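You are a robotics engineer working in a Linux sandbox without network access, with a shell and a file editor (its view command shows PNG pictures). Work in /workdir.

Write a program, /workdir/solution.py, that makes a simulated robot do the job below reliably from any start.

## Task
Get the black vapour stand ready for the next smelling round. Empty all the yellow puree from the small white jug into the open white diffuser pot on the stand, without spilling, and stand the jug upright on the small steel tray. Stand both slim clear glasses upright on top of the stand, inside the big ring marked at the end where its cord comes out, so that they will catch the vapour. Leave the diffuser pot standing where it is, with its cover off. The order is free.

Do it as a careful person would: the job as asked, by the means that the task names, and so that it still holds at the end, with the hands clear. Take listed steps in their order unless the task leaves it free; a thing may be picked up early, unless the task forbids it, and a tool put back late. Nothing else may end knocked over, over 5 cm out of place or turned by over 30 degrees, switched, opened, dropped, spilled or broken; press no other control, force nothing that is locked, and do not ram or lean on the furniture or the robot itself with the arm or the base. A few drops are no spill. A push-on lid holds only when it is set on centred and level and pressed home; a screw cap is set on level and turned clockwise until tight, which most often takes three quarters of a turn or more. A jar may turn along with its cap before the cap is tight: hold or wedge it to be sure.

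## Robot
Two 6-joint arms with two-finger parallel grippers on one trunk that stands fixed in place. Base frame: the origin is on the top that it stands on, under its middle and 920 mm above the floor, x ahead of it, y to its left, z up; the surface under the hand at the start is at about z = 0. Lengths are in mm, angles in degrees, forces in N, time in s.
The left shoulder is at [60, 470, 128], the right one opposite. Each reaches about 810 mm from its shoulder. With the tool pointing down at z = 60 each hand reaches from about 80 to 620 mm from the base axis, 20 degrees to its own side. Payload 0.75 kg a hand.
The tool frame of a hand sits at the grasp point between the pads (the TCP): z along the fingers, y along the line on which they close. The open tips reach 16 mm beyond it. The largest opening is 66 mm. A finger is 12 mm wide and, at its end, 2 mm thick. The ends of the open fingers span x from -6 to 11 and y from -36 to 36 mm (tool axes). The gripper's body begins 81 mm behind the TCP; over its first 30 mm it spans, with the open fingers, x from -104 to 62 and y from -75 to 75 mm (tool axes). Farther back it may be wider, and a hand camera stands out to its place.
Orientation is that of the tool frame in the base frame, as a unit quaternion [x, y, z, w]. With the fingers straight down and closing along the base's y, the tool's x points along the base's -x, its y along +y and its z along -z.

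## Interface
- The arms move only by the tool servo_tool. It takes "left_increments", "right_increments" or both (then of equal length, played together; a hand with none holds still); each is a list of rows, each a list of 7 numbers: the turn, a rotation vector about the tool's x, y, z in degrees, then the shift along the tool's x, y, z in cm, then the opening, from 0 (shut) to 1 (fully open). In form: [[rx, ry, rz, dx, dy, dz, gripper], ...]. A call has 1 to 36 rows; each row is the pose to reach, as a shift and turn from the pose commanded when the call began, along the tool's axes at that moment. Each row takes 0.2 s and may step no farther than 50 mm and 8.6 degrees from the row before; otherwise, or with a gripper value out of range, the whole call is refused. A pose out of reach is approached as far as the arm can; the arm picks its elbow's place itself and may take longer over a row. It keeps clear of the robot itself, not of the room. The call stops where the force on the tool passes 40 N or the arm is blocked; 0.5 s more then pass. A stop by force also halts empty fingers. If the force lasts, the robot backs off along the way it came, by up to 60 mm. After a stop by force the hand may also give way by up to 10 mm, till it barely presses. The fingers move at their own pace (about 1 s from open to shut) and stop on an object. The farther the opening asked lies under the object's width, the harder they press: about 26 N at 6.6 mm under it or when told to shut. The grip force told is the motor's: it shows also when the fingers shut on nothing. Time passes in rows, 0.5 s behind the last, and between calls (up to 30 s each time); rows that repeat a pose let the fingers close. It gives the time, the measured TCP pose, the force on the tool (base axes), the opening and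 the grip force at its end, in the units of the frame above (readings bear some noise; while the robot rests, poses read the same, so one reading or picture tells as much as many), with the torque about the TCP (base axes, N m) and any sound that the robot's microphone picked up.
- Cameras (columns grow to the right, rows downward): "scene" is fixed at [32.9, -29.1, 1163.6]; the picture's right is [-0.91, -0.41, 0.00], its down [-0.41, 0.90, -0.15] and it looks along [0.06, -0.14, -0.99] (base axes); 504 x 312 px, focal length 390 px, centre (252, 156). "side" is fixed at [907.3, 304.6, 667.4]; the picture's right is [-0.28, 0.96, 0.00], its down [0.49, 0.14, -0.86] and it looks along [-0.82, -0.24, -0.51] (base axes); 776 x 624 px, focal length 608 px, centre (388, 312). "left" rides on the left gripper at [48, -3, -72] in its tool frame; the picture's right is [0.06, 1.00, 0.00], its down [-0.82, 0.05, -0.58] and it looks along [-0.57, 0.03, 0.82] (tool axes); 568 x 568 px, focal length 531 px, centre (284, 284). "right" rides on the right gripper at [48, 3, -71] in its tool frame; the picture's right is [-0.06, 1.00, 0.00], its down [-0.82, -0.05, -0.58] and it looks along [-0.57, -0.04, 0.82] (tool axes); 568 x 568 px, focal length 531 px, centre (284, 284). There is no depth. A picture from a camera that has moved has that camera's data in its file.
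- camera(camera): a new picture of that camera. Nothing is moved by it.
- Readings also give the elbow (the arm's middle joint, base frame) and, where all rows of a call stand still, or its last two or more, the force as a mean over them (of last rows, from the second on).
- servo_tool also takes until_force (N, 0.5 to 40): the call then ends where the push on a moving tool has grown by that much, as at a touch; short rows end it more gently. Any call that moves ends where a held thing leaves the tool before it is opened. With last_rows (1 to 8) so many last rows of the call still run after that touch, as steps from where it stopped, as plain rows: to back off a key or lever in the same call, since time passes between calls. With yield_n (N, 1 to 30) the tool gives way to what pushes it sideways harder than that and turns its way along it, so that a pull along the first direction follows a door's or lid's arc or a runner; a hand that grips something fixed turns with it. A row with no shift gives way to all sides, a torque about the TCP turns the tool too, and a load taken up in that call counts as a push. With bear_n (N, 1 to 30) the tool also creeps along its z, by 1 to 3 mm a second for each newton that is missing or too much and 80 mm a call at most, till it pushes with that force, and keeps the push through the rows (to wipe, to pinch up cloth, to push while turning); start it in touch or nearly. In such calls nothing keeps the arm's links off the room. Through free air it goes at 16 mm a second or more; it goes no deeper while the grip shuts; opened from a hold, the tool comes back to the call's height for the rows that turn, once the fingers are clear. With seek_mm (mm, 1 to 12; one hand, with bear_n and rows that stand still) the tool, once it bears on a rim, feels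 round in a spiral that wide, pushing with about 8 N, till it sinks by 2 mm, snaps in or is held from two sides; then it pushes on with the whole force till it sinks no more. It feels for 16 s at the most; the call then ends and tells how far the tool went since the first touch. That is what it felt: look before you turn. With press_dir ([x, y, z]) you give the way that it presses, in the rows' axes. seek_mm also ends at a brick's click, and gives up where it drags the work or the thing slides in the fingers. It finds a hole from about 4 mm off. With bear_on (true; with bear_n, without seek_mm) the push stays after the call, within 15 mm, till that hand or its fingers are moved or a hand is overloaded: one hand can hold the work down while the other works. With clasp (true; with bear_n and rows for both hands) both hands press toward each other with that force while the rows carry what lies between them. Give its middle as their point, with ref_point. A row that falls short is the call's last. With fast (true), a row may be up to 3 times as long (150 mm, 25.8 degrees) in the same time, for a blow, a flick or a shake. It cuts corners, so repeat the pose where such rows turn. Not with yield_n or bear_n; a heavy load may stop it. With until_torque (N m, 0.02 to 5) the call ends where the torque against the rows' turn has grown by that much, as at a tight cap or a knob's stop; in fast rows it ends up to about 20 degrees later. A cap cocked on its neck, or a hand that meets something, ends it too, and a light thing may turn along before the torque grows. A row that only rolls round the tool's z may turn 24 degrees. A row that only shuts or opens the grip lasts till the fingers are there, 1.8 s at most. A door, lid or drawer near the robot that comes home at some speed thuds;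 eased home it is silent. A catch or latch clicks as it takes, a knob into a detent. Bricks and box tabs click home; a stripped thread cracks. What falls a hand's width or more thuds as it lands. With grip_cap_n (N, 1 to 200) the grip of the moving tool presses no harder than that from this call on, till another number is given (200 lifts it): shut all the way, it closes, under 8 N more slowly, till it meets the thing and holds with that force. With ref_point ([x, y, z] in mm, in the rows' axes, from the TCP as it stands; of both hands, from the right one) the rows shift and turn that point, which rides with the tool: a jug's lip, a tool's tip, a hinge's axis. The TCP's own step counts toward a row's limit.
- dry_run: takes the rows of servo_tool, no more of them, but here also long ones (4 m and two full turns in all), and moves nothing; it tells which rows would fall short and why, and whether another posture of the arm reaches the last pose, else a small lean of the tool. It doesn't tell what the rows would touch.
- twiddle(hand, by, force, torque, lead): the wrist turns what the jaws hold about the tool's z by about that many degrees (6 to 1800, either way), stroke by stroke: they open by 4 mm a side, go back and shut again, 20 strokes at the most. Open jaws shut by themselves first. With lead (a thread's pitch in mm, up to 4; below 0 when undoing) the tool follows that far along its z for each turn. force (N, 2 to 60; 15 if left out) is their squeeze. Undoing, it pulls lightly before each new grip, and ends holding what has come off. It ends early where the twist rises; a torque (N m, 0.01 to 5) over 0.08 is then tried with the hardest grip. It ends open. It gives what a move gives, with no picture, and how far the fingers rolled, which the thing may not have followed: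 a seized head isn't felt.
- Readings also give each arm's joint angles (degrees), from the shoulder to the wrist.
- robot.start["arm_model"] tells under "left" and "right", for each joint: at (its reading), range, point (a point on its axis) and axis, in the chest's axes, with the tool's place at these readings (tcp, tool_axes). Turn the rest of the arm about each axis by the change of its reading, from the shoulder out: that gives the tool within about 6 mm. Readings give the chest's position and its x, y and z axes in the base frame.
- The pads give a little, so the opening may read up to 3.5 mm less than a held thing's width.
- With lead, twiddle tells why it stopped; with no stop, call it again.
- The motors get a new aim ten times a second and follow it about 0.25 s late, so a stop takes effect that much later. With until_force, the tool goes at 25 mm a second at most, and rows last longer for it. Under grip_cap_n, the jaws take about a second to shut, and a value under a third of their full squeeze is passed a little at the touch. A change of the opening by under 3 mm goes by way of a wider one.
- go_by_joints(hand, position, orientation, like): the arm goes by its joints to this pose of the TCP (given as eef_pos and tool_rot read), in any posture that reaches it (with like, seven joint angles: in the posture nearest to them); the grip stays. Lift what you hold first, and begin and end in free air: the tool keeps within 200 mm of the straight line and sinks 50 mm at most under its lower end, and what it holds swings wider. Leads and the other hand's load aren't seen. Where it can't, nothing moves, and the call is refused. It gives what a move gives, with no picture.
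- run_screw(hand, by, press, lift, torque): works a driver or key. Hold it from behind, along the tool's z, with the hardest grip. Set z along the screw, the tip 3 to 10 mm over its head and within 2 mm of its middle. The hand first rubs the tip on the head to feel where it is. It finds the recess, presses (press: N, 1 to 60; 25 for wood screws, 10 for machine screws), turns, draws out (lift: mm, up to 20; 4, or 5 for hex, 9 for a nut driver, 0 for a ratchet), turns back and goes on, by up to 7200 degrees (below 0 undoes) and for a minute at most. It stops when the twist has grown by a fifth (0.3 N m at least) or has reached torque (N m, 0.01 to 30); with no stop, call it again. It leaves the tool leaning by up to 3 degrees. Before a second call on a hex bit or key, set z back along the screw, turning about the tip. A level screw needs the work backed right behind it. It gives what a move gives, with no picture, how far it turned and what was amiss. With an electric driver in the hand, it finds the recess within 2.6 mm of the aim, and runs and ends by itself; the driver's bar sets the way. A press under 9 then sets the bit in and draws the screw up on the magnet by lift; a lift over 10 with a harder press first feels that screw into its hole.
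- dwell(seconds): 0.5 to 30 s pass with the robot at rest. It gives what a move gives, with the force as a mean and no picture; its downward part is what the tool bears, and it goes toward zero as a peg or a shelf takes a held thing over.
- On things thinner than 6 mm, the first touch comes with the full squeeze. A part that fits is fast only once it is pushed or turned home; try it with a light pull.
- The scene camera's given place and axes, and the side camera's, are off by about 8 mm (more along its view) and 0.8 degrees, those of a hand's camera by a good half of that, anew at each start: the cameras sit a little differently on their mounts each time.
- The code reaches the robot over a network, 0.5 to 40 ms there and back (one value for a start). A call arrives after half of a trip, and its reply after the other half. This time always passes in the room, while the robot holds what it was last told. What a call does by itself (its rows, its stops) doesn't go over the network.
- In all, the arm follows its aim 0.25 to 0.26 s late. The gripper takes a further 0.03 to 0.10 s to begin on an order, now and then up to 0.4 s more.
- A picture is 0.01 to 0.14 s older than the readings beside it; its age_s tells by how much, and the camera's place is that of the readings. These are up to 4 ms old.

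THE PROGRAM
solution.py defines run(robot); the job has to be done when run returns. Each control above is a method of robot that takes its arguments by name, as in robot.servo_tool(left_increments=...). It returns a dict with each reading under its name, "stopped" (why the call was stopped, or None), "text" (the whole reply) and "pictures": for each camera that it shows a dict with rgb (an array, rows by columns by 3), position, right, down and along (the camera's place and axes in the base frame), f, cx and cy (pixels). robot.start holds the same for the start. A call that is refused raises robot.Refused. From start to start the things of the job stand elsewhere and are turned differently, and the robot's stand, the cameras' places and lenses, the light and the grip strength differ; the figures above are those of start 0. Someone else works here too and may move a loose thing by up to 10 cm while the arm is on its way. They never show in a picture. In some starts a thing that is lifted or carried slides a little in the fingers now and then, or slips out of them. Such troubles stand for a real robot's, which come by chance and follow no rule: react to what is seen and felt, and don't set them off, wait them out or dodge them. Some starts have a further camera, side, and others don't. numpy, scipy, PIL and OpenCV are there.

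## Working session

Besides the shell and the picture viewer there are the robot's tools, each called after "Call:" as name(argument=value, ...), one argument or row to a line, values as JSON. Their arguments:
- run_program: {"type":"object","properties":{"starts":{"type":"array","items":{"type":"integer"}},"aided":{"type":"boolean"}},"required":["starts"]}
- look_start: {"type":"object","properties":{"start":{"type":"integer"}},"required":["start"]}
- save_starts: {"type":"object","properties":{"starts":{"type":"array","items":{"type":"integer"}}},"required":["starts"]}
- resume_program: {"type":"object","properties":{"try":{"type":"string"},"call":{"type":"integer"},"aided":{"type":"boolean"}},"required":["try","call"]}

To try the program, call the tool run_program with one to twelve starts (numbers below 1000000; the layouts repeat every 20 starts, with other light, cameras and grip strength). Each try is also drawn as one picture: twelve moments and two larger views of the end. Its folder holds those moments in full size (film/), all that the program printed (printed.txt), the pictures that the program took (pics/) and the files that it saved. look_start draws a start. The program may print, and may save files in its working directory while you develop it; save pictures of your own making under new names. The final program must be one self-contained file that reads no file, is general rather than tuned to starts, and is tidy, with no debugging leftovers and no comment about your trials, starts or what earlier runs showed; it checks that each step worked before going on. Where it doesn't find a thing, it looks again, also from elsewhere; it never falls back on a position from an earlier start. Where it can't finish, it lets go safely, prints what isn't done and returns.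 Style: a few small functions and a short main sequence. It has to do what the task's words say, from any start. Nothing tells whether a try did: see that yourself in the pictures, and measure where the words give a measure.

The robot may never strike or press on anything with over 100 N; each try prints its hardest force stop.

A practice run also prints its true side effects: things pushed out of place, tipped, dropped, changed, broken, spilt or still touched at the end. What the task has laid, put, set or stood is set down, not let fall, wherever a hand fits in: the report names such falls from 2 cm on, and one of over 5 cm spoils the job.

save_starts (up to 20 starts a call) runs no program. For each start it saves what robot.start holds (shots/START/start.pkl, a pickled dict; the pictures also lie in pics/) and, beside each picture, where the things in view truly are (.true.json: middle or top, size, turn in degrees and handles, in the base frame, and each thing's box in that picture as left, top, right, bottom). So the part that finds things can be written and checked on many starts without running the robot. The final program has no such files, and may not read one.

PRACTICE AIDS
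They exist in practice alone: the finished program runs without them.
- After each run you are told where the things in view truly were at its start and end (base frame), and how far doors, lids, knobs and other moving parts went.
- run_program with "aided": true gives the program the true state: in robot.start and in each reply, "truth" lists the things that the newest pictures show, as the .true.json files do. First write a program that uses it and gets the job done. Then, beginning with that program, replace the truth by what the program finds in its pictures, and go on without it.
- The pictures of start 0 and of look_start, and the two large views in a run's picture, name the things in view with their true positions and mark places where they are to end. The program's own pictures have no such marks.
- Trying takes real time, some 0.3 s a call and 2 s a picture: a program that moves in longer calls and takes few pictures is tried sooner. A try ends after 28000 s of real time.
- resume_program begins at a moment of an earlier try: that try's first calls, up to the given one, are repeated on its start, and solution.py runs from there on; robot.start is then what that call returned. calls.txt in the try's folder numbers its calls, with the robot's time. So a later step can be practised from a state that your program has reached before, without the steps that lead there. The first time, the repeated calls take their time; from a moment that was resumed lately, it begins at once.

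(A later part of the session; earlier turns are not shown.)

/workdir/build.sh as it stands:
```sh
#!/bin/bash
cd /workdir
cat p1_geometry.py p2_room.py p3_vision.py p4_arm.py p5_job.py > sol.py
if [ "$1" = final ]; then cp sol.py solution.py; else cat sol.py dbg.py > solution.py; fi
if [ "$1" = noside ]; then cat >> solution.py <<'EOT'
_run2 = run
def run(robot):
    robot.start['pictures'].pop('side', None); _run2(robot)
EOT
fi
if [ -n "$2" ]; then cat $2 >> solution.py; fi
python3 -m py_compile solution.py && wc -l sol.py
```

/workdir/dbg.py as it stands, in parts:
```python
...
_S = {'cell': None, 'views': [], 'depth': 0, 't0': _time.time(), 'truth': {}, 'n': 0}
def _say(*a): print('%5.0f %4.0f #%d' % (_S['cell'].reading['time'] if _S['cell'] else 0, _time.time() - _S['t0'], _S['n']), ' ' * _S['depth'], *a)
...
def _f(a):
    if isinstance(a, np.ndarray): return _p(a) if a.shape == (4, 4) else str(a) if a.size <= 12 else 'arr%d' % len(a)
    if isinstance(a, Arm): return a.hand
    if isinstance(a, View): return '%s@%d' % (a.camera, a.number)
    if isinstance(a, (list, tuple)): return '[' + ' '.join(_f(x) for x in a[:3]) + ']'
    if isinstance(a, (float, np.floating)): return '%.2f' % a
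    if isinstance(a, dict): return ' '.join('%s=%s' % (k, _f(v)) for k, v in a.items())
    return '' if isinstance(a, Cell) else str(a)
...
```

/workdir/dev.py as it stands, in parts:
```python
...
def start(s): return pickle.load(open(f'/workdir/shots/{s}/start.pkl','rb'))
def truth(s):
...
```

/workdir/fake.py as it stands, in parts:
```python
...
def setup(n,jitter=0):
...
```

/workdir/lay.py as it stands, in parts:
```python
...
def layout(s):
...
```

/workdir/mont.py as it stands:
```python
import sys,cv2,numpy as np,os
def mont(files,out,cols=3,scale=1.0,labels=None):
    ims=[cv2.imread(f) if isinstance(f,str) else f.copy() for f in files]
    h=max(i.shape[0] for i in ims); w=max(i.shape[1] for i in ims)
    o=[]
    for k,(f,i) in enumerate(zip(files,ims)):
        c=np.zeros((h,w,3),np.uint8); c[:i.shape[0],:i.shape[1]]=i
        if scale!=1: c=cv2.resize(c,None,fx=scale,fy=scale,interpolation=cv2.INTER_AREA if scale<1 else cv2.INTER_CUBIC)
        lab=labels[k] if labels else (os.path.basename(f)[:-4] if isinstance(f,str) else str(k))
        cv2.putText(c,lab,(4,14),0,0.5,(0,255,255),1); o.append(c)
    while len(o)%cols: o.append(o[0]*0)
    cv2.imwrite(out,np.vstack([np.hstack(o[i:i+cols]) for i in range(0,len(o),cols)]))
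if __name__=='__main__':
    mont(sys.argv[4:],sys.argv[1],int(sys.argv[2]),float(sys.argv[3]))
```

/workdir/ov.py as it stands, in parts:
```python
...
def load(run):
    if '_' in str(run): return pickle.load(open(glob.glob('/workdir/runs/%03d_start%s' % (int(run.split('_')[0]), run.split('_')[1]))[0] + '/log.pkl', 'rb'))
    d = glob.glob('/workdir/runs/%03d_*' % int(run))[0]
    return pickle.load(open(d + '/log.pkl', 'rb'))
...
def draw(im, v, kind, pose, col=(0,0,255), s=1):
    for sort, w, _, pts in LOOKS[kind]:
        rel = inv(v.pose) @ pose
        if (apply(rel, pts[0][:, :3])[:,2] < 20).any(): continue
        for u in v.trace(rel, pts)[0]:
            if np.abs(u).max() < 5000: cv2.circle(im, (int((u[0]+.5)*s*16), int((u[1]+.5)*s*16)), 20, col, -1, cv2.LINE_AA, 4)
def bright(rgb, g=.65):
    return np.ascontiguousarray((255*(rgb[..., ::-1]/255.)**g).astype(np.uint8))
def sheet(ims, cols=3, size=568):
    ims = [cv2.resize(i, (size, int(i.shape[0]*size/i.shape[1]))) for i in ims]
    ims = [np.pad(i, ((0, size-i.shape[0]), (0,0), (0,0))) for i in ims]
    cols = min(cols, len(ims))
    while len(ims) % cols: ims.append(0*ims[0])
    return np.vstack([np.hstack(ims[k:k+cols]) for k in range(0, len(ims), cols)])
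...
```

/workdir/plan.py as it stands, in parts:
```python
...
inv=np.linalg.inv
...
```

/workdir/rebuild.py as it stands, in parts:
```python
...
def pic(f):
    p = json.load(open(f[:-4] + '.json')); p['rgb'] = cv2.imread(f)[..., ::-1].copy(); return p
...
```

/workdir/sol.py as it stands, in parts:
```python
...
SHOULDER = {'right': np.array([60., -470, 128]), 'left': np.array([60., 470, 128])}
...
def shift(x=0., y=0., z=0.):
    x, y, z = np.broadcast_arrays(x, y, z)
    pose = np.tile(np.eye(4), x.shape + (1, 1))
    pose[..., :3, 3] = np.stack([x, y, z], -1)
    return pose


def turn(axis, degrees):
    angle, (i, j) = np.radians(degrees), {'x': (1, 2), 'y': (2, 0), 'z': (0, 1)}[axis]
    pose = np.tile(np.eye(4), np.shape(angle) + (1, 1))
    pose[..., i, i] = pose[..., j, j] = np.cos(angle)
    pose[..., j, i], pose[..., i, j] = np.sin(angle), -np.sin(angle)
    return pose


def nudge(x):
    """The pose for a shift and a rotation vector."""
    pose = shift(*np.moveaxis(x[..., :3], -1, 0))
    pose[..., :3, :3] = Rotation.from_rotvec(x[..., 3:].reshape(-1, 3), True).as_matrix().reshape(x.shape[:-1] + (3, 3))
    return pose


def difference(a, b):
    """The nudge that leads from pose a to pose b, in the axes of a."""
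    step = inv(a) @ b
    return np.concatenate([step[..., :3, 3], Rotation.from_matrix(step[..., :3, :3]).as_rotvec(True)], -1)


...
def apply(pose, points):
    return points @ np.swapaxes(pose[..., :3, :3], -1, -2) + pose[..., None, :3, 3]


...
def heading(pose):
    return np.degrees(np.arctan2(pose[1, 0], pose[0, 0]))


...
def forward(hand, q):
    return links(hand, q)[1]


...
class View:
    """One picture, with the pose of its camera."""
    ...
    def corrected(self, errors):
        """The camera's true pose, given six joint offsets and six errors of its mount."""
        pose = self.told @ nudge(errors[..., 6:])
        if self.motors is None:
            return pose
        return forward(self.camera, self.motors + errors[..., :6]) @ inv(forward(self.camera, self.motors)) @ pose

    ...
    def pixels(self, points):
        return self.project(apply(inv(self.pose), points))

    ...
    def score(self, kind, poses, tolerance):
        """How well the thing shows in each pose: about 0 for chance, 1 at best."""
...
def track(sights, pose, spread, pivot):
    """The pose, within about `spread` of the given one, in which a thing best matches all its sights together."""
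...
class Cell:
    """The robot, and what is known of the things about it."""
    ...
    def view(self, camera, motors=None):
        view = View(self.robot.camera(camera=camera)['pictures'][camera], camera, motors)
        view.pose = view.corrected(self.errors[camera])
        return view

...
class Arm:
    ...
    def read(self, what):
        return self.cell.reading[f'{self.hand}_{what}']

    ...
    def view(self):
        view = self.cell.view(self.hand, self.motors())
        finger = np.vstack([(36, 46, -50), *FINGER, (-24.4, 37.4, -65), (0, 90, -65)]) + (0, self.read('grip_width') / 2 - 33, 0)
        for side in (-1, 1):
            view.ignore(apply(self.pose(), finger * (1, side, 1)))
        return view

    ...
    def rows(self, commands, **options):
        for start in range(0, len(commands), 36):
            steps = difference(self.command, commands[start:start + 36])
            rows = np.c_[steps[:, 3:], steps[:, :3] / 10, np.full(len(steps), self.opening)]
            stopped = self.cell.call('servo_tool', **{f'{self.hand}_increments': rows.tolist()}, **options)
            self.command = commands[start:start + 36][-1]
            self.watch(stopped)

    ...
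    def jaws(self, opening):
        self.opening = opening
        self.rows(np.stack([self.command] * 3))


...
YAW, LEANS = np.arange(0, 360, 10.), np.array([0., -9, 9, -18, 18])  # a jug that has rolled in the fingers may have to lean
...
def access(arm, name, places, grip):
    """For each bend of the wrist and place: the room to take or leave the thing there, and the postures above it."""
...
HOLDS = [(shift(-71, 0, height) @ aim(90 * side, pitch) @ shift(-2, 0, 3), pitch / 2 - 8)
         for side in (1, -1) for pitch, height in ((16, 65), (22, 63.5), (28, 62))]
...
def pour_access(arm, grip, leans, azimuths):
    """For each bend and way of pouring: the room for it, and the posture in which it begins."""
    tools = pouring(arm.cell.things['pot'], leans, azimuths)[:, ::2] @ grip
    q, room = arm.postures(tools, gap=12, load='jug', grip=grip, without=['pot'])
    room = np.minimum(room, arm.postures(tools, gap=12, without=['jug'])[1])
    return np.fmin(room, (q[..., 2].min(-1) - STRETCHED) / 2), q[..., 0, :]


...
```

```bash
cd /workdir && cat > wide.py <<'E'
import sys, glob, pickle, time
from ov import *
from rebuild import pic, campose
np.set_printoptions(precision=0, suppress=True, linewidth=200)
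def sets(d):
    R = pickle.load(open(d + '/rebuilt.pkl', 'rb'))
    for s in R['sets']:
        hand = s['hand']; m = s['motors'][0]; views = []
        for cam, f in s['files']:
            v = View(pic(f), cam, m if cam in SHOULDER else None); v.pose = v.corrected(R['errors'][cam]); v.file = f; views.append(v)
        tool = forward(hand, m + R['errors'][hand][:6])
        views[-1].ignore_fingers(tool, 10.)
        yield views, tool
def nominal(views, tool):
    return max(((views[-1].score('held handle', (tool @ inv(g))[None], 3)[0] + 3 * (tool @ inv(g))[2, 2], g) for g, _ in HOLDS), key=lambda x: x[0])[1]
def show(views, P, P0=None, size=330):
    ims = []
    for v in views:
        if v.camera in SHOULDER:
            im = bright(v.rgb); draw(im, v, 'held handle', P, (255, 0, 255)); ims.append(im)
        else:
            k = 6 if v.camera == 'scene' else 3
            c = v.pixels(apply(P, np.array([(-16.5, 0, 60)])))[0]; im = cv2.resize(bright(v.rgb), None, fx=k, fy=k, interpolation=cv2.INTER_CUBIC); draw(im, v, 'held jug', P, s=k)
            ims.append(cv2.getRectSubPix(im, (480, 480), (float(c[0] * k), float(c[1] * k))))
    return ims
if __name__ == '__main__':
  for d in sorted(glob.glob('runs/02[6-9]_*')):
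    try: S = list(sets(d))
    except FileNotFoundError: continue
    grip = nominal(*S[0]); print(d, 'side', np.sign(grip[1, 2]), 'pitch %.0f' % np.degrees(np.arcsin(-grip[2, 2])))
    for views, tool in S:
        pose, pivot = tool @ inv(grip), shift(*grip[:3, 3])
        W = [(v, 'held jug') for v in views[:-1]] + [(views[-1], 'held handle')]
        seen = track(W, pose, np.array([1.5, 3, 6, 12, 6, 6]), pivot)
        sc = [v.score(k, seen[None], .5)[0] for v, k in W]
        print('   ', ' '.join('%.2f' % s for s in sc), difference(pose @ pivot, seen @ pivot))
        if max(sc) >= .33: grip = inv(seen) @ tool
E
python3 wide.py; python3 -c "
from dev import *; print(truth(207)['mist diffuser'])"
```

```text
runs/026_start200 side -1.0 pitch 22
    0.51 0.70 0.43 [-2. -3. -2.  6.  4.  3.]
    0.35 0.53 0.40 [-1. -2.  1.  2. -2.  6.]
    0.45 0.25 0.39 [1. 1. 3. 2. 6. 1.]
    0.34 0.08 0.41 [-0. -0.  1. -0. -0. -1.]
    0.37 0.52 0.41 [ 1.  2. -5.  0. -5. -5.]
runs/026_start201 side 1.0 pitch 16
    0.60 0.70 0.43 [-2.  2.  1. -0.  1. -3.]
    0.65 0.59 0.46 [ 1.  0. -1.  0.  1.  0.]
    0.53 0.47 0.42 [-0.  0.  1. -0.  0. -0.]
    0.31 0.46 0.44 [-0. -0.  1. -1.  1. -0.]
    0.68 0.52 0.47 [ 0.  1. -1. -1. -1.  4.]
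runs/026_start202 side 1.0 pitch 22
    0.59 0.53 0.39 [-2. -0. -3. -5.  1. -0.]
    0.66 0.27 0.40 [-1. -1.  2.  1.  3.  1.]
    0.45 0.12 0.41 [0. 1. 0. 1. 1. 1.]
    0.15 0.17 0.37 [ -1.  -1.  -2.  -8. -10.  -3.]
    0.62 0.49 0.26 [ 6. -1.  5.  6. 10.  3.]
runs/026_start203 side 1.0 pitch 16
    0.56 0.62 0.45 [-2. -0. -0. -1. -1.  1.]
    0.04 0.57 0.32 [  4.  -2.  -2.  -4.   8. -13.]
    -0.05 0.57 0.29 [-1. -3.  2.  4. -5. 10.]
    0.03 0.54 0.34 [-5. -1. -7.  0. -2.  4.]
    0.19 0.04 0.48 [ 2.  2.  5.  3. -3.  5.]
runs/027_start204 side 1.0 pitch 16
    0.62 0.62 0.42 [-2.  5.  1. -0.  6. -3.]
    0.61 0.62 0.33 [-1. -2. -3. -3. -2. -1.]
    0.33 0.61 0.35 [ 1. -1.  1. -2.  1.  0.]
    0.05 0.58 0.44 [-0.  1.  1. -1. -0. -0.]
    0.62 0.64 0.32 [-1. -1. -4.  1. -2.  2.]
runs/027_start205 side 1.0 pitch 22
    0.63 0.68 0.42 [-2.  2. -0. -1.  9. -1.]
    0.55 0.54 0.34 [-1. -0.  0. -2.  0. -1.]
    0.21 0.18 0.35 [-0.  3.  1.  2.  8. -2.]
    0.16 0.05 0.41 [-0.  1. -1. -0. -7. -1.]
    0.62 0.72 0.46 [ 2. -2.  1. -4. -2.  4.]
runs/027_start206 side 1.0 pitch 16
    0.64 0.70 0.48 [-2.  1.  1. -2.  1. -2.]
    0.65 0.30 0.22 [ 4. -3.  7.  2.  2.  1.]
    0.28 -0.03 0.43 [-3.  5. -6.  2. -2.  1.]
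    -0.01 0.14 0.49 [-1.  0.  1. -2.  4. -2.]
    0.60 0.50 0.23 [ 4. -1.  8. -4. -1. -3.]
runs/027_start207 side 1.0 pitch 16
    0.58 0.35 0.26 [-1.  1.  5. -5.  6. -5.]
    0.55 0.61 0.39 [-1.  2. -2.  1. -3.  1.]
    0.41 0.43 0.40 [-0. -0. -2. -2. -1. -0.]
    0.26 0.05 0.41 [ 1. -4. -0.  0.  1.  4.]
    0.63 0.35 0.47 [-1.  3.  2. -0.  1. -4.]
runs/028_start208 side 1.0 pitch 16
    0.59 0.69 0.36 [-0.  2.  1.  2.  3.  1.]
    0.60 0.38 0.42 [-2. -2.  3. -1.  2. -1.]
    0.37 0.18 0.41 [-0. -1. -1. -1. -1.  0.]
    0.05 0.14 0.36 [-0. -1. -5. -7.  2. -4.]
    0.61 0.72 0.31 [-3.  2. -2.  6. -3.  4.]
runs/028_start209 side 1.0 pitch 16
    0.65 0.69 0.36 [ 1.  4. -1. -2.  3.  1.]
    0.33 0.61 0.40 [-4. -0. -0.  0. -3. -1.]
    0.26 0.53 0.35 [-0. -6. -2. -5.  7. -1.]
    0.03 0.53 0.40 [ 2. -2.  6. -3.  5. -2.]
    0.45 0.73 0.31 [ -4.   2. -16.   0. -15.   9.]
runs/028_start210 side 1.0 pitch 16
    0.56 0.66 0.46 [-2.  3.  0.  2.  4. -1.]
    0.49 0.32 0.42 [ 2. -1.  6.  0.  9. -2.]
    0.36 0.64 0.33 [-0.  2.  0. -3. -9.  0.]
    0.02 0.56 0.43 [-1.  5. -7.  5. -5.  1.]
    0.32 0.73 0.46 [ 1. -2.  2. -2.  6. -6.]
runs/028_start211 side -1.0 pitch 22
    0.47 0.72 0.43 [-2. -3. -3.  8.  1.  4.]
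    0.55 0.64 0.37 [ 1. -1. -2.  3.  1.  0.]
    0.31 0.52 0.44 [-1. -0.  3. -5.  2. -2.]
    0.27 0.57 0.43 [-0.  2. -0.  5. -1.  0.]
    0.11 0.70 0.29 [-3. -2.  4.  7. -1. -7.]
    0.14 0.73 0.25 [-2.  2. -2.  1.  0.  1.]
runs/029_start212 side -1.0 pitch 28
    0.30 0.18 0.28 [ -1.  -5.  -7.  26.   0. -22.]
    0.26 0.19 0.28 [ -2.  -5.  -8.  11.  -4. -18.]
    0.11 0.08 0.21 [ -1.  -3.   1.   1.  -5. -11.]
    0.09 0.25 0.19 [ -2.  -4.   2.  -5.  -5. -24.]
    0.34 -0.01 0.29 [-1. -4. -1. 36.  5. -8.]
runs/029_start214 side 1.0 pitch 16
    0.67 0.53 0.42 [-1.  2. -0. -1.  2.  0.]
    0.61 0.54 0.34 [-2. -0. -3.  1. -2. -1.]
    0.58 0.66 0.33 [ 1.  0.  1. -2.  1. -1.]
    0.45 0.56 0.46 [ 1.  1.  0.  2. -1.  0.]
    0.33 0.27 0.45 [1. 0. 2. 7. 1. 2.]
runs/029_start215 side -1.0 pitch 16
    0.63 0.40 0.47 [-2. -2. -2.  5.  3.  2.]
    0.54 0.52 0.43 [ 1. -1.  3. -3.  5. -0.]
    0.34 0.22 0.41 [-0.  0.  1.  1.  0. -1.]
    0.34 0.20 0.41 [ 0. -1.  1. -4.  1.  1.]
    0.39 0.70 0.39 [ 0. -1. -0.  3. -1. -1.]
[{'name': 'mist diffuser', 'centre': [-150.0, 129.0, 114.0], 'size': [84.0, 84.0, 78.0], 'yaw': 121.0, 'tilt': 0, 'foot_top_z': [75.0, 153.0]}]
```

```bash
cd /workdir && cat > t31.py <<'E'
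from wide import *
S = list(sets('runs/029_start212')); grip = nominal(*S[0]); ims = []
for views, tool in S:
    pose, pivot = tool @ inv(grip), shift(*grip[:3, 3])
    W = [(v, 'held jug') for v in views[:-1]] + [(views[-1], 'held handle')]
    t0 = time.time()
    seen = track(W, pose, np.array([3, 4, 8, 25, 12, 35]), pivot)
    seen = track(W, seen, np.array([1.5, 3, 6, 12, 6, 6]) / 2, pivot)
    sc = [v.score(k, seen[None], .5)[0] for v, k in W]
    print('   ', ' '.join('%.2f' % s for s in sc), difference(pose @ pivot, seen @ pivot), 'in tool', difference(tool, tool @ grip.T * 0 + tool)[:0], Rotation.from_matrix((inv(tool) @ seen @ grip)[:3,:3]).as_rotvec(True), '%.1fs' % (time.time() - t0))
    ims += show(views, seen)
cv2.imwrite('v/ov.png', sheet(ims, 6, 310))
E
python3 t31.py
```

```text
    0.57 0.21 0.31 [ -4.  -3.   1.  33.  27. -30.] in tool [] [39. 33. -9.] 1.9s
    0.27 0.26 0.27 [ -3.  -3.  -1.  14.  14. -28.] in tool [] [31. 14.  1.] 2.2s
    0.16 0.18 0.36 [ -5.  -4. -13.   5.  -6. -32.] in tool [] [25.  5. 20.] 2.4s
    0.14 0.16 0.35 [ -5.  -1.  -5.  29.  15. -35.] in tool [] [38. 29.  3.] 1.6s
    0.46 0.25 0.24 [ -3.  -2.  -5.  43.  19. -18.] in tool [] [25. 43. -9.] 4.7s
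```

View /workdir/v/ov.png

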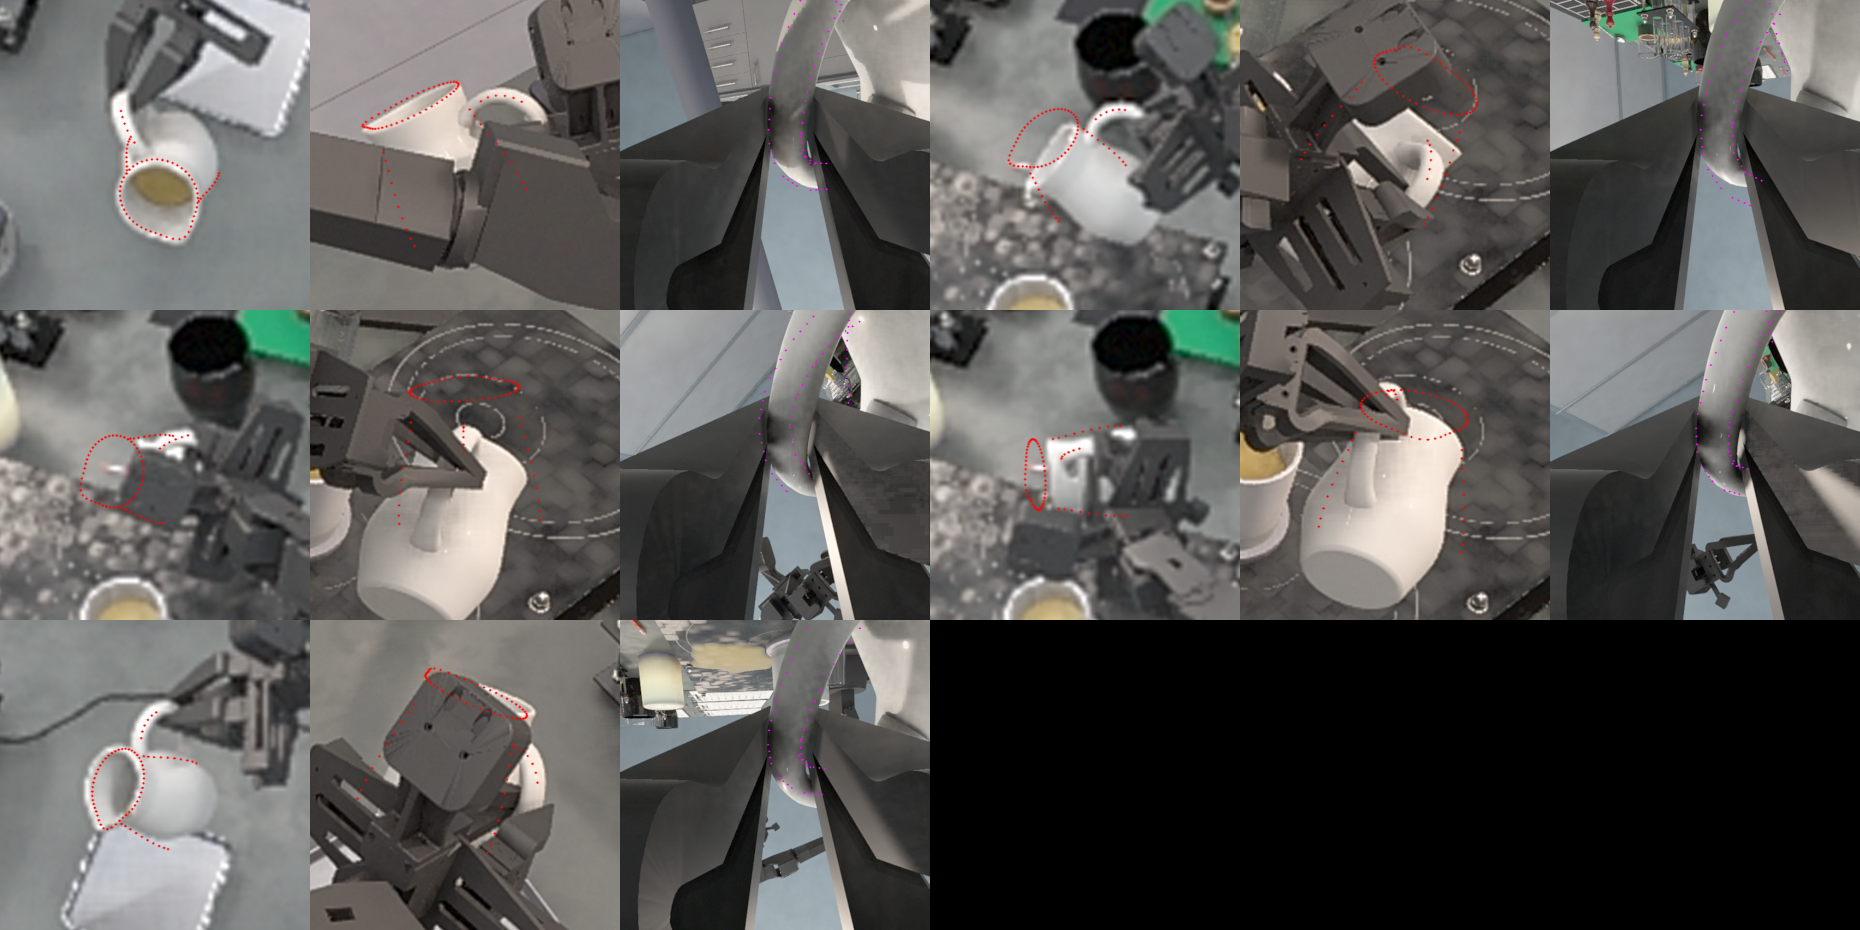

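```bash
cd /workdir && cat > x1.py <<'E'

class _Stop(Exception): pass
def pour(cell, arm): raise _Stop()
E
./build.sh debug x1.py
```

```text
1289 sol.py
```

Call:
run_program(
  starts=[212],
  aided=true,
)

```text
start 212: the program ran to its end; ended at 139 s after 106 calls; force stops 0; side effects: milk jug is still touched; picture: runs/035_start212/film.png
truly, at the start (base frame, mm): milk jug middle [99.0, -167.0, 50.0], turned 73.0 degrees; mist diffuser middle [244.0, 140.0, 114.0], turned -37.0 degrees; catch tray top [253.0, -181.0, 4.0], turned 176.0 degrees; aroma glass middle [67.0, 86.0, 49.0], turned -72.0 degrees; second vapour ring top [296.0, 123.0, 75.0], turned -90.0 degrees; aroma glass middle [137.0, 297.0, 49.0], turned 103.0 degrees; black photo camera middle [275.0, -468.0, 56.0], turned -165.0 degrees; diffuser cover middle [480.0, 430.0, 52.0], turned -90.0 degrees; black vapour stand middle [296.0, 230.0, 43.0], turned -90.0 degrees; water test tube middle [591.0, 459.0, 54.0], turned -92.0 degrees; pear juice test tube middle [592.0, 487.0, 54.0], turned -92.0 degrees; water test tube middle [590.0, 432.0, 54.0], turned -92.0 degrees; water test tube middle [606.0, -451.0, 54.0], turned -91.0 degrees; pencil middle [280.0, 725.0, 4.0], turned -2.0 degrees; water test tube middle [607.0, -424.0, 54.0], turned -91.0 degrees; black vapour stand cord middle [456.0, -386.0, -48.0]
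truly, at the end (base frame, mm): milk jug middle [100.0, -163.0, 193.0], turned 71.0 degrees; mist diffuser middle [244.0, 140.0, 114.0], turned -37.0 degrees; catch tray top [253.0, -181.0, 4.0], turned 176.0 degrees; aroma glass middle [67.0, 86.0, 49.0], turned -72.0 degrees; second vapour ring top [296.0, 123.0, 75.0], turned -90.0 degrees; aroma glass middle [137.0, 297.0, 49.0], turned 103.0 degrees; grinder catch tray middle [253.0, -181.0, 7.0], turned 176.0 degrees; diffuser cover middle [480.0, 430.0, 52.0], turned -90.0 degrees; first mist switch middle [187.0, 330.0, 30.0], turned to -0.0 degrees (shut 0.0, open 50.0); black vapour stand middle [296.0, 230.0, 43.0], turned -90.0 degrees; water test tube middle [591.0, 459.0, 54.0], turned -92.0 degrees; water test tube middle [590.0, 432.0, 54.0], turned -92.0 degrees; pear juice test tube middle [592.0, 487.0, 54.0], turned -92.0 degrees; pencil middle [280.0, 725.0, 4.0], turned -2.0 degrees; lime syrup test tube middle [613.0, 431.0, 54.0], turned -92.0 degrees; black tasting cup middle [585.0, 606.0, 50.0], turned -90.0 degrees
truly, parts that move: second mist switch turns from 0 (shut) to 50 (open) degrees: -0 at the start, -0 to -0 on the way, -0 at the end; first mist switch turns from 0 (shut) to 50 (open) degrees: -0 at the start, -0 to -0 on the way, -0 at the end
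================================================================================================================================================================================================================================================================================================================================================================================================================================================================================================================================================================================================================================================================================================================================================================================================================================================================================================================================================================================================================================================================================================================================================================================================================================================================================================================================================================================================================================================================================================================================================================================================================================================================================================================================================================================================================================================================================================================================================================================================================================================================================================================================================================================================================================================================================================================================================================================================================================================================================================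===================================================================================================
```

```bash
cd /workdir && cat > t32.py <<'E'
from wide import *
import fake
S = list(sets('runs/029_start212')); grip = nominal(*S[0]); ims = []
pivot = shift(*grip[:3, 3])
# joint fit over all five sets, in the tool frame
class Rel:
    def __init__(s, v, tool, tool0): s.v, s.T = v, tool @ inv(tool0)
    def score(s, kind, poses, tol): return s.v.score(kind, s.T @ poses, tol)
tool0 = S[0][1]; pose = tool0 @ inv(grip)
W = [(Rel(v, tool, tool0), 'held jug') for views, tool in S for v in views[:-1]]
seen = pose @ pivot @ nudge(np.array([-4, -3, 1, 33, 27, -30.])) @ inv(pivot)
for _ in range(2): seen = track(W, seen, np.array([3, 3, 4, 6, 6, 6.]), pivot)
g = inv(seen) @ tool0
print('swing', difference(pose @ pivot, seen @ pivot), 'tilt', np.degrees(np.arccos(seen[2, 2])), 'up in jug', inv(seen)[:3, 2] * 100)
print('grip point', g[:3, 3], 'nominal', grip[:3, 3]); print((g[:3, :3] * 100))
for views, tool in S:
    P = tool @ inv(g)
    print(' '.join('%.2f' % v.score('held handle' if v.camera in SHOULDER else 'held jug', P[None], .5)[0] for v in views))
    ims += show(views, P)
cv2.imwrite('v/ov.png', sheet(ims, 6, 310)); np.save('g212.npy', g)
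r, c = fake.setup(12); arm = c.arms[0]
places = shift(*c.things['tray'][:2, 3], 4) @ turn('z', YAW)
for ly in (-10, 0, 10, 20, 30, 40):
    print(ly, [int(access(arm, 'jug', places @ shift(z=.55 * np.hypot(lx, ly)) @ nudge(np.array([0, 0, 0, lx, ly, 0.])), g)[0].max()) for lx in (-30, -20, -10, 0, 10, 20, 30)])
print('pour', pour_access(arm, g, 0., YAW)[0].max())
E
python3 t32.py
```

```text
swing [ -5.  -2.   8.  37.  37. -29.] tilt 50.27309616613696 up in jug [-64.  43.  64.]
grip point [-63.  -2.  58.] nominal [-71.  -4.  62.]
[[ 50.  69.  52.]
 [ -2.  61. -79.]
 [-87.  39.  32.]]
0.54 0.00 0.13
0.21 0.14 0.17
-0.00 0.19 0.15
0.14 0.36 0.16
0.24 0.07 0.20
-10 [-99, -99, -87, -79, -58, -35, -15]
0 [-99, -47, -79, -65, -32, -7, 6]
10 [-99, -99, -59, -32, -1, 4, 21]
20 [-78, -49, -2, 8, 14, 23, 35]
30 [-38, -8, 16, 28, 34, 35, 36]
40 [0, 26, 36, 36, 36, 36, 37]
pour 13.361100852035268
```

View /workdir/v/ov.png

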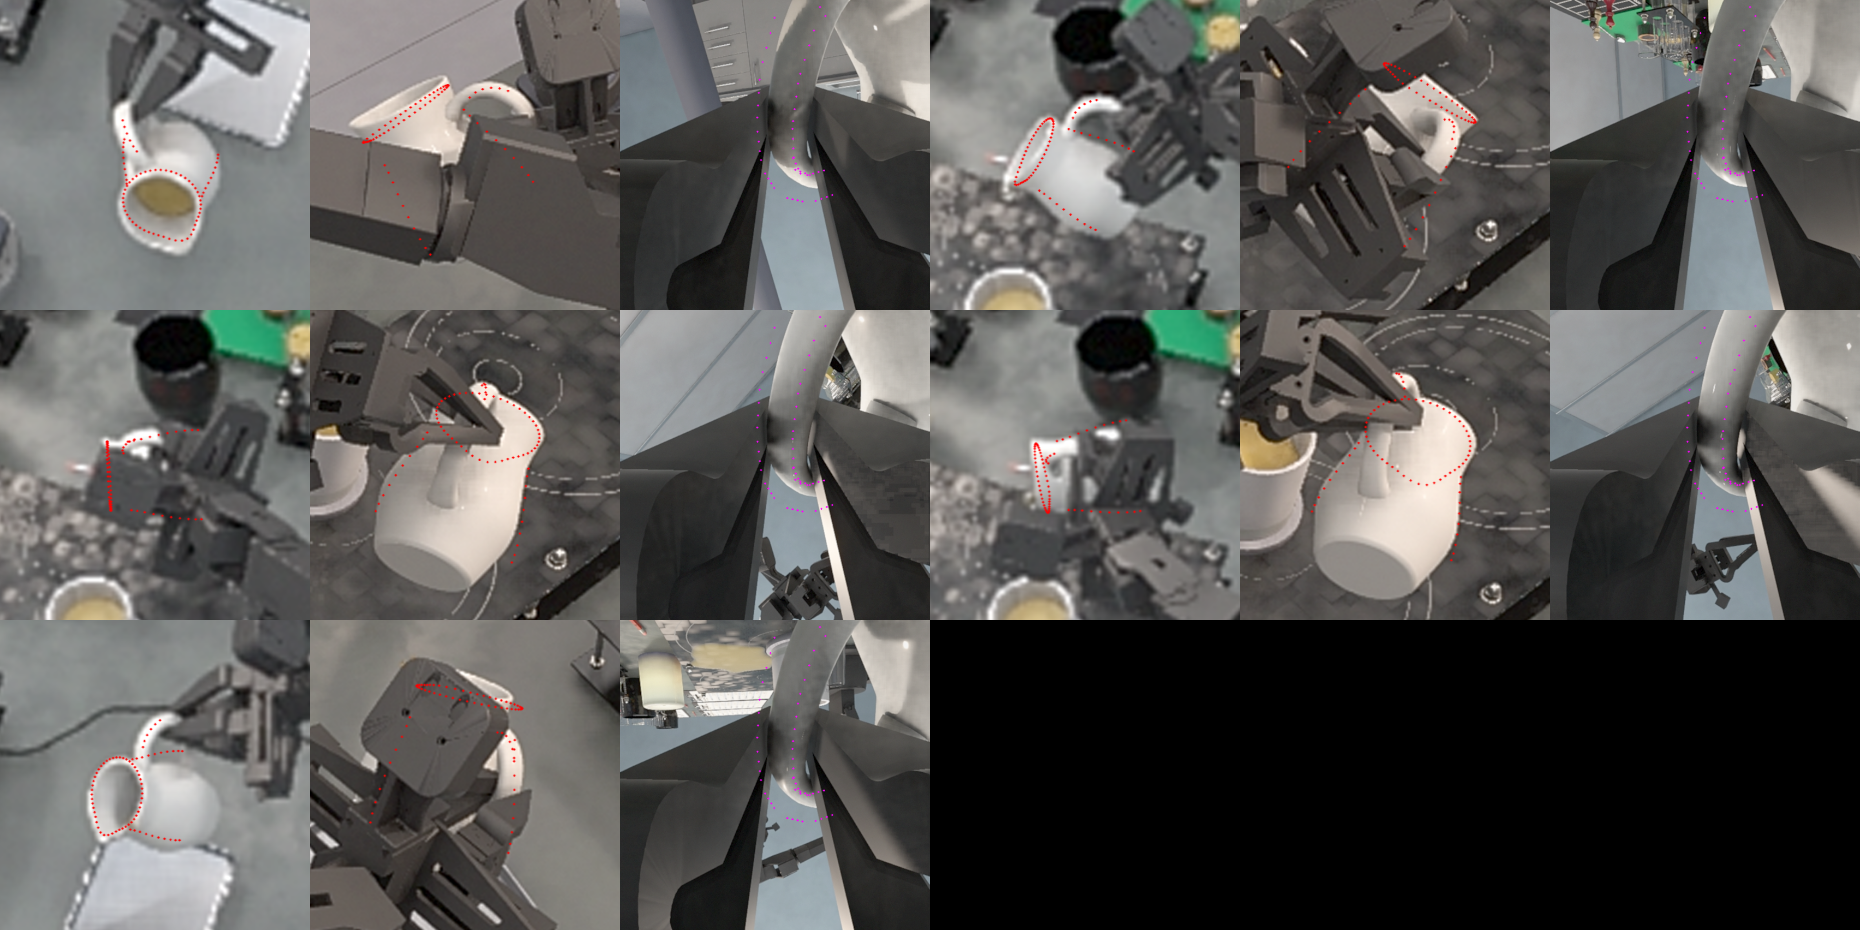

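```bash
cd /workdir && cat lay.py; cat > mkres2.py <<'E'
"""mkres2.py RUN_START codefile -> solution.py that resumes a final-build try just after the jug's lift"""
import sys, pickle, glob, numpy as np, os
from wide import *
from lay import layout
run, st = sys.argv[1].split('_'); d = f'runs/{int(run):03d}_start{st}'
R = pickle.load(open(d + '/rebuilt.pkl', 'rb')); S = list(sets(d)); grip = nominal(*S[0]); o = layout(int(st) % 20)
move = R['poses']['stand'] @ inv(o['stand'])
things = {'robot': np.eye(4), **R['poses'], 'tray': move @ o['tray'], 'first glass': move @ o['glass1'], 'second glass': move @ o['glass2']}
J = S[0][1] @ inv(grip); things['jug'] = shift(*J[:2, 3]) @ turn('z', heading(J))
calls = [l.split() for l in open(d + '/calls.txt')]
n = len(R['sets'][0]['files'])
k = next(i for i in range(3, len(calls)) if [c[3] for c in calls[i - 2:i + n + 1]] == ['servo_tool'] * 3 + ['camera'] * n)
def r(a): return 'np.array(%s)' % np.round(a, 6).tolist()
code = open('sol.py').read() + open('dbg.py').read()
code += '''
def run(robot):
    pics = robot.start.get('pictures') or {}
    for c in %r: pics.setdefault(c, None)
    robot.start['pictures'] = pics
    cell = Cell(robot)
    cell.errors = {%s}
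    cell.things = {%s}
    cell.margin, cell.overview = 25, [cell.view(c) for c in cell.fixed]
    arm = next(a for a in cell.arms if a.hand == %r)
    arm.held, arm.grip, arm.opening = 'jug', %s, 0.
    arm.hold = arm.grip
    arm.errand = 'jug', cell.things['jug'] @ arm.grip; cell.handled.add('jug')
    arm.command = shift(z=12.) @ arm.command; arm.bias[2] = 0
    try: experiment(cell, arm)
    except Exception: print(_tb.format_exc()[-900:])
    _say('END', _f(cell.things)); print('=' * 2600)
    _pickle.dump(dict(views=_S['views'], errors=cell.errors, things=cell.things, extra=_S.get('extra')), open('log.pkl', 'wb'))
''' % ([c for c in R['errors'] if c in ('scene', 'side')], ', '.join('%r: %s' % (k, r(e)) for k, e in R['errors'].items()),
       ', '.join('%r: %s' % (k, r(e)) for k, e in things.items()), R['sets'][0]['hand'], r(grip))
open('solution.py', 'w').write(code + open(sys.argv[2]).read())
print(d, 'resume at call', calls[k][0])
E
cat > x2.py <<'E'

def snap(cell, arm):
    for c in cell.fixed: cell.view(c)
    arm.view()
    _say('w', arm.read('grip_width'), 'f', arm.read('grasp_force'), arm.read('wrist_torque'))
def experiment(cell, arm):
    snap(cell, arm)
    for cap in (12, 8, 5, 3, 1.5):
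        arm.rows(np.stack([arm.command] * 3), grip_cap_n=cap)
        _say('cap', cap); snap(cell, arm)
    arm.rows(np.stack([arm.command] * 3), grip_cap_n=200)
    snap(cell, arm)
E
python3 mkres2.py 29_212 x2.py
```

```text
from plan import *
from dev import truth
def layout(s):
    t=truth(s); o={}
    g=lambda n:t[n][0]
    j=g('milk jug'); o['jug']=shift(*j['centre'][:2])@turn('z',j['yaw']+180.)@shift(20.)
    o['pot']=shift(*g('mist diffuser')['centre'][:2],75); r=g('second vapour ring')
    o['stand']=shift(*r['top'][:2])@turn('z',r['yaw'])@shift(-107.)
    o['tray']=shift(*g('catch tray')['top'][:2])@turn('z',g('catch tray')['yaw'])
    for i,x in enumerate(t['aroma glass']): o['glass%d'%(i+1)]=shift(*x['centre'][:2])
    return o
if __name__=='__main__':
  import time
  for s in range(20):
    o=layout(s); hand='left' if s==7 else 'right'; rest={k:v for k,v in o.items() if k!='jug'}; out=[]; t0=time.time()
    for side in(1,-1):
      for p in(20,30,40):
        G=side_grip(side,p); T=o['jug']@G
        path=np.array([T@shift(z=-60.),T@shift(z=-30.),T]+[shift(z=float(z))@T for z in(30,60,90)])
        q,c=best(hand,path,rest,gap=30); pick=c.max()
        az=np.arange(0,360,10); q,c=best(hand,pour_poses(o['pot'],az,np.arange(30,136,15))@G,{k:v for k,v in rest.items() if k!='pot'},gap=10,load=held(G,JUG_BALLS))
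        c=np.where(np.abs(q[...,4]).min(-1)>15,c,-999); n=(c.max(0)>10).sum()
        T=o['tray']@turn('z',az*1.)@shift(z=4.)@G
        path=np.stack([shift(z=float(z))@T for z in(90,60,30,0)]+[T@shift(z=-30.),T@shift(z=-60.)],1)
        q,c=best(hand,path,rest,gap=30); out.append('%4.0f/%2d/%2d'%(max(pick,-99),n,(c.max(0)>15).sum()))
    print('%2d'%s,' '.join(out),'%.1f'%(time.time()-t0))
runs/029_start212 resume at call 103
```

Call:
resume_program(
  try="029_start212",
  call=103,
  aided=true,
)

```text
start 212: the program ran to its end; ended at 157 s after 29 calls; force stops 0; side effects: milk jug is still touched; picture: runs/036_start212/film.png
truly, at the start (base frame, mm): milk jug middle [99.0, -167.0, 50.0], turned 73.0 degrees; mist diffuser middle [244.0, 140.0, 114.0], turned -37.0 degrees; catch tray top [253.0, -181.0, 4.0], turned 176.0 degrees; aroma glass middle [67.0, 86.0, 49.0], turned -72.0 degrees; second vapour ring top [296.0, 123.0, 75.0], turned -90.0 degrees; aroma glass middle [137.0, 297.0, 49.0], turned 103.0 degrees; black photo camera middle [275.0, -468.0, 56.0], turned -165.0 degrees; diffuser cover middle [480.0, 430.0, 52.0], turned -90.0 degrees; black vapour stand middle [296.0, 230.0, 43.0], turned -90.0 degrees; water test tube middle [591.0, 459.0, 54.0], turned -92.0 degrees; pear juice test tube middle [592.0, 487.0, 54.0], turned -92.0 degrees; water test tube middle [590.0, 432.0, 54.0], turned -92.0 degrees; water test tube middle [606.0, -451.0, 54.0], turned -91.0 degrees; pencil middle [280.0, 725.0, 4.0], turned -2.0 degrees; water test tube middle [607.0, -424.0, 54.0], turned -91.0 degrees; black vapour stand cord middle [456.0, -386.0, -48.0]
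truly, at the end (base frame, mm): milk jug middle [104.0, -162.0, 192.0], turned 73.0 degrees; mist diffuser middle [244.0, 140.0, 114.0], turned -37.0 degrees; catch tray top [253.0, -181.0, 4.0], turned 176.0 degrees; aroma glass middle [67.0, 86.0, 49.0], turned -72.0 degrees; second vapour ring top [296.0, 123.0, 75.0], turned -90.0 degrees; aroma glass middle [137.0, 297.0, 49.0], turned 103.0 degrees; grinder catch tray middle [253.0, -181.0, 7.0], turned 176.0 degrees; diffuser cover middle [480.0, 430.0, 52.0], turned -90.0 degrees; black vapour stand middle [296.0, 230.0, 43.0], turned -90.0 degrees; water test tube middle [591.0, 459.0, 54.0], turned -92.0 degrees; water test tube middle [590.0, 432.0, 54.0], turned -92.0 degrees; pear juice test tube middle [592.0, 487.0, 54.0], turned -92.0 degrees; pencil middle [280.0, 725.0, 4.0], turned -2.0 degrees; lime syrup test tube middle [614.0, 458.0, 54.0], turned -92.0 degrees; lime syrup test tube middle [613.0, 431.0, 54.0], turned -92.0 degrees; cherry juice test tube middle [615.0, 486.0, 54.0], turned -92.0 degrees
======================================================================================================================================================================================================================================================================================================================================================================================================================================================================================================================================================================================================================================================================================================================================================================================================================================================================================================================================================================================================================================================================================================================================================================================================================================================================================================================================================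=============================================================================================================================================================================================================================================================================================================================================================================================================================================================================================================================================================================================================================================================================================================================================================================================================================================================================================================================================================================================================================================================================================================================================================================================================================================
```

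```bash
cd /workdir && grep -v ==== runs/036_start212/printed.txt | grep -v -E "aroma|mist|tray" | cut -c1-150
```

```text
  148   13 #1     TRUTH milk jug (100.0, -164.0, 193.0) 71.0 6
  148   15 #3     TRUTH milk jug (100.0, -163.0, 193.0) 71.0 6
  148   15 #3     INHAND [-1.3 -3.9 -3.7 15.5 47.4  6.2] told [ 5.4 -1.3  1. ] w 9.6
  148   18 #5  w 9.6 f 32.9 [0.18, -0.35, -0.22]
  149   20 #6  cap 12
  149   20 #7     TRUTH milk jug (100.0, -163.0, 194.0) 71.0 6
  149   20 #7     INHAND [-1.3 -3.6 -3.4 15.6 47.7  6.3] told [ 5.4 -1.   1.3] w 9.8
  149   23 #9  w 9.8 f 13.8 [0.3, -0.23, -0.21]
  151   25 #10  cap 8
  151   25 #11     TRUTH milk jug (109.0, -165.0, 194.0) 79.0 13
  151   25 #11     INHAND [-1.3 -3.7 -3.4 20.6 46.9 -1.3] told [ 5.4 -1.1  1.3] w 10.1
  151   28 #13  w 10.1 f 7.5 [0.14, -0.36, -0.27]
  152   30 #14  cap 5
  152   33 #17  w 10.1 f 7.5 [0.16, -0.3, -0.25]
  154   35 #18  cap 3
  154   36 #19     TRUTH milk jug (108.0, -160.0, 188.0) 77.0 18
  154   36 #19     INHAND [-3.2 -4.5 -3.9 25.3 42.1  3.9] told [ 3.5 -1.9  0.8] w 12.3
  154   38 #21  w 12.3 f 5.9 [0.16, -0.2, -0.2]
  155   40 #22  cap 1.5
  155   41 #23     TRUTH milk jug (105.0, -157.0, 185.0) 73.0 22
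  155   41 #23     INHAND [-2.8 -4.4 -3.8 26.4 40.   8.7] told [ 3.9 -1.8  1. ] w 13.0
  155   43 #25  w 13.0 f 4.1 [0.15, 0.13, 0.22]
  156   50 #27     TRUTH milk jug (104.0, -162.0, 192.0) 73.0 22
  156   50 #27     INHAND [-4.5 -1.9 -3.2 21.4 45.3  5.4] told [2.2 0.6 1.5] w 7.4
  156   53 #29  w 7.4 f 33.2 [0.11, 0.1, 0.23]
```

```bash
cd /workdir && cat > x2.py <<'E'

def snap(cell, arm):
    for c in cell.fixed: cell.view(c)
    arm.view()
    _say('w', arm.read('grip_width'), 'f', arm.read('grasp_force'), arm.read('wrist_torque'))
def experiment(cell, arm):
    for w in (14, 16, 18, 21):
        arm.jaws(w / 66)
        _say('open', w); cell.view('scene')
        arm.jaws(0); snap(cell, arm)
E
python3 mkres2.py 29_212 x2.py
```

```text
runs/029_start212 resume at call 103
```

Call:
resume_program(
  try="029_start212",
  call=103,
  aided=true,
)

```text
start 212: the program ran to its end; ended at 161 s after 26 calls; force stops 0; side effects: milk jug tipped; spilled 30 ml or g; milk jug is still touched; milk jug was dropped, not set down; something was spilt; picture: runs/037_start212/film.png
truly, at the start (base frame, mm): milk jug middle [99.0, -167.0, 50.0], turned 73.0 degrees; mist diffuser middle [244.0, 140.0, 114.0], turned -37.0 degrees; catch tray top [253.0, -181.0, 4.0], turned 176.0 degrees; aroma glass middle [67.0, 86.0, 49.0], turned -72.0 degrees; second vapour ring top [296.0, 123.0, 75.0], turned -90.0 degrees; aroma glass middle [137.0, 297.0, 49.0], turned 103.0 degrees; black photo camera middle [275.0, -468.0, 56.0], turned -165.0 degrees; diffuser cover middle [480.0, 430.0, 52.0], turned -90.0 degrees; black vapour stand middle [296.0, 230.0, 43.0], turned -90.0 degrees; water test tube middle [591.0, 459.0, 54.0], turned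 -92.0 degrees; pear juice test tube middle [592.0, 487.0, 54.0], turned -92.0 degrees; water test tube middle [590.0, 432.0, 54.0], turned -92.0 degrees; water test tube middle [606.0, -451.0, 54.0], turned -91.0 degrees; pencil middle [280.0, 725.0, 4.0], turned -2.0 degrees; water test tube middle [607.0, -424.0, 54.0], turned -91.0 degrees; black vapour stand cord middle [456.0, -386.0, -48.0]
truly, at the end (base frame, mm): milk jug middle [13.0, -106.0, 41.0], turned 72.0 degrees; mist diffuser middle [244.0, 140.0, 114.0], turned -37.0 degrees; catch tray top [253.0, -181.0, 4.0], turned 176.0 degrees; aroma glass middle [67.0, 86.0, 49.0], turned -72.0 degrees; second vapour ring top [296.0, 123.0, 75.0], turned -90.0 degrees; aroma glass middle [137.0, 297.0, 49.0], turned 103.0 degrees; grinder catch tray middle [253.0, -181.0, 7.0], turned 176.0 degrees; diffuser cover middle [480.0, 430.0, 52.0], turned -90.0 degrees; black vapour stand middle [296.0, 230.0, 43.0], turned -90.0 degrees; water test tube middle [591.0, 459.0, 54.0], turned -92.0 degrees; water test tube middle [590.0, 432.0, 54.0], turned -92.0 degrees; pear juice test tube middle [592.0, 487.0, 54.0], turned -92.0 degrees; pencil middle [280.0, 725.0, 4.0], turned -2.0 degrees; lime syrup test tube middle [614.0, 458.0, 54.0], turned -92.0 degrees; lime syrup test tube middle [613.0, 431.0, 54.0], turned -92.0 degrees; cherry juice test tube middle [615.0, 486.0, 54.0], turned -92.0 degrees
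================================================================================================================================================================================================================================================================================================================================================================================================================================================================================================================================================================================================================================================================================================================================================================================================================================================================================================================================================================================================================================================================================================================================================================================================================================================================================================================================================================================================================================================================================================================================================================================================================================================================================================================================================================================================================================================================================================================================================================================================================================================================================================================================================================================================================================================================================================================================================================================================================================================================================================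===================================================================================================
```

```bash
cd /workdir && grep -v ==== runs/037_start212/printed.txt | grep -v -E "aroma|mist|tray" | cut -c1-150; python3 mont.py v/a.png 4 .6 runs/037_start212/pics/*right.png
```

```text
  148   12 #1     TRUTH milk jug (100.0, -164.0, 193.0) 71.0 6
  149   20 #3  jaws w 14.8 f 4.9
  149   20 #3  open 14
  149   21 #4     TRUTH milk jug (99.0, -150.0, 171.0) 72.0 36
  149   21 #4     INHAND [-5.2 -0.6  3.  33.2 33.5 21.2] told [1.7 2.  7.7] w 14.8
  150   28 #5  jaws w 9.3 f 33.4
  150   29 #6     TRUTH milk jug (96.0, -157.0, 180.0) 70.0 28
  150   29 #6     INHAND [-5.8 -0.2  3.7 26.  41.8 18.2] told [1.2 2.5 8.5] w 9.3
  150   33 #8  w 9.3 f 33.4 [0.22, 0.02, -0.15]
  153   47 #9  jaws w 16.1 f 5.9
  153   47 #9  open 16
  153   48 #10     TRUTH milk jug (96.0, -143.0, 167.0) 69.0 46
  153   48 #10     INHAND [-7.3  2.   6.8 35.6 27.8 27.7] told [-0.2  4.8 11.5] w 16.1
  154   56 #11  jaws w 9.3 f 33.3
  154   57 #12     TRUTH milk jug (94.0, -154.0, 180.0) 72.0 31
  154   57 #12     INHAND [-9.8  0.2  6.  25.8 39.7 21.1] told [-2.8  2.9 10.9] w 9.3
  154   61 #14  w 9.3 f 33.3 [0.15, 0.03, 0.09]
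  156   70 #15  jaws w 18.8 f 2.4
  156   70 #15  open 18
  156   71 #16     TRUTH milk jug (98.0, -141.0, 164.0) 75.0 49
  156   71 #16     INHAND [-7.3  2.3  8.3 39.  25.4 28.7] told [-0.2  5.2 13. ] w 18.8
  157   79 #17  jaws w 9.5 f 33.1
  157   80 #18     TRUTH milk jug (93.0, -155.0, 180.0) 73.0 29
  157   80 #18     INHAND [-8.6 -0.3  8.7 25.6 41.2 22.4] told [-1.5  2.5 13.5] w 9.5
  157   84 #20  w 9.5 f 33.1 [0.08, 0.16, 0.22]
  159   94 #21  jaws w 21.5 f 0.3
  159   94 #21  open 21
  159   95 #22     TRUTH milk jug (91.0, -128.0, 155.0) 64.0 60
  159   95 #22     INHAND [-5.6  2.1 16.6 41.7 15.  42.2] told [ 1.8  5.2 21.2] w 21.5
  160  120 #23  TEXT heard: thud
  160  120 #23  jaws w 0.0 f 23.3
  160  124 #24     TRUTH milk jug (13.0, -106.0, 41.0) 72.0 96
  160  124 #24     INHAND [ 85.1 -40.3 170.1 106.2  10.3 166.7] told [ 97.7 -33.7 172.5] w 0.0
  160  135 #26  w 0.0 f 23.3 [-0.03, -0.22, -0.07]
```

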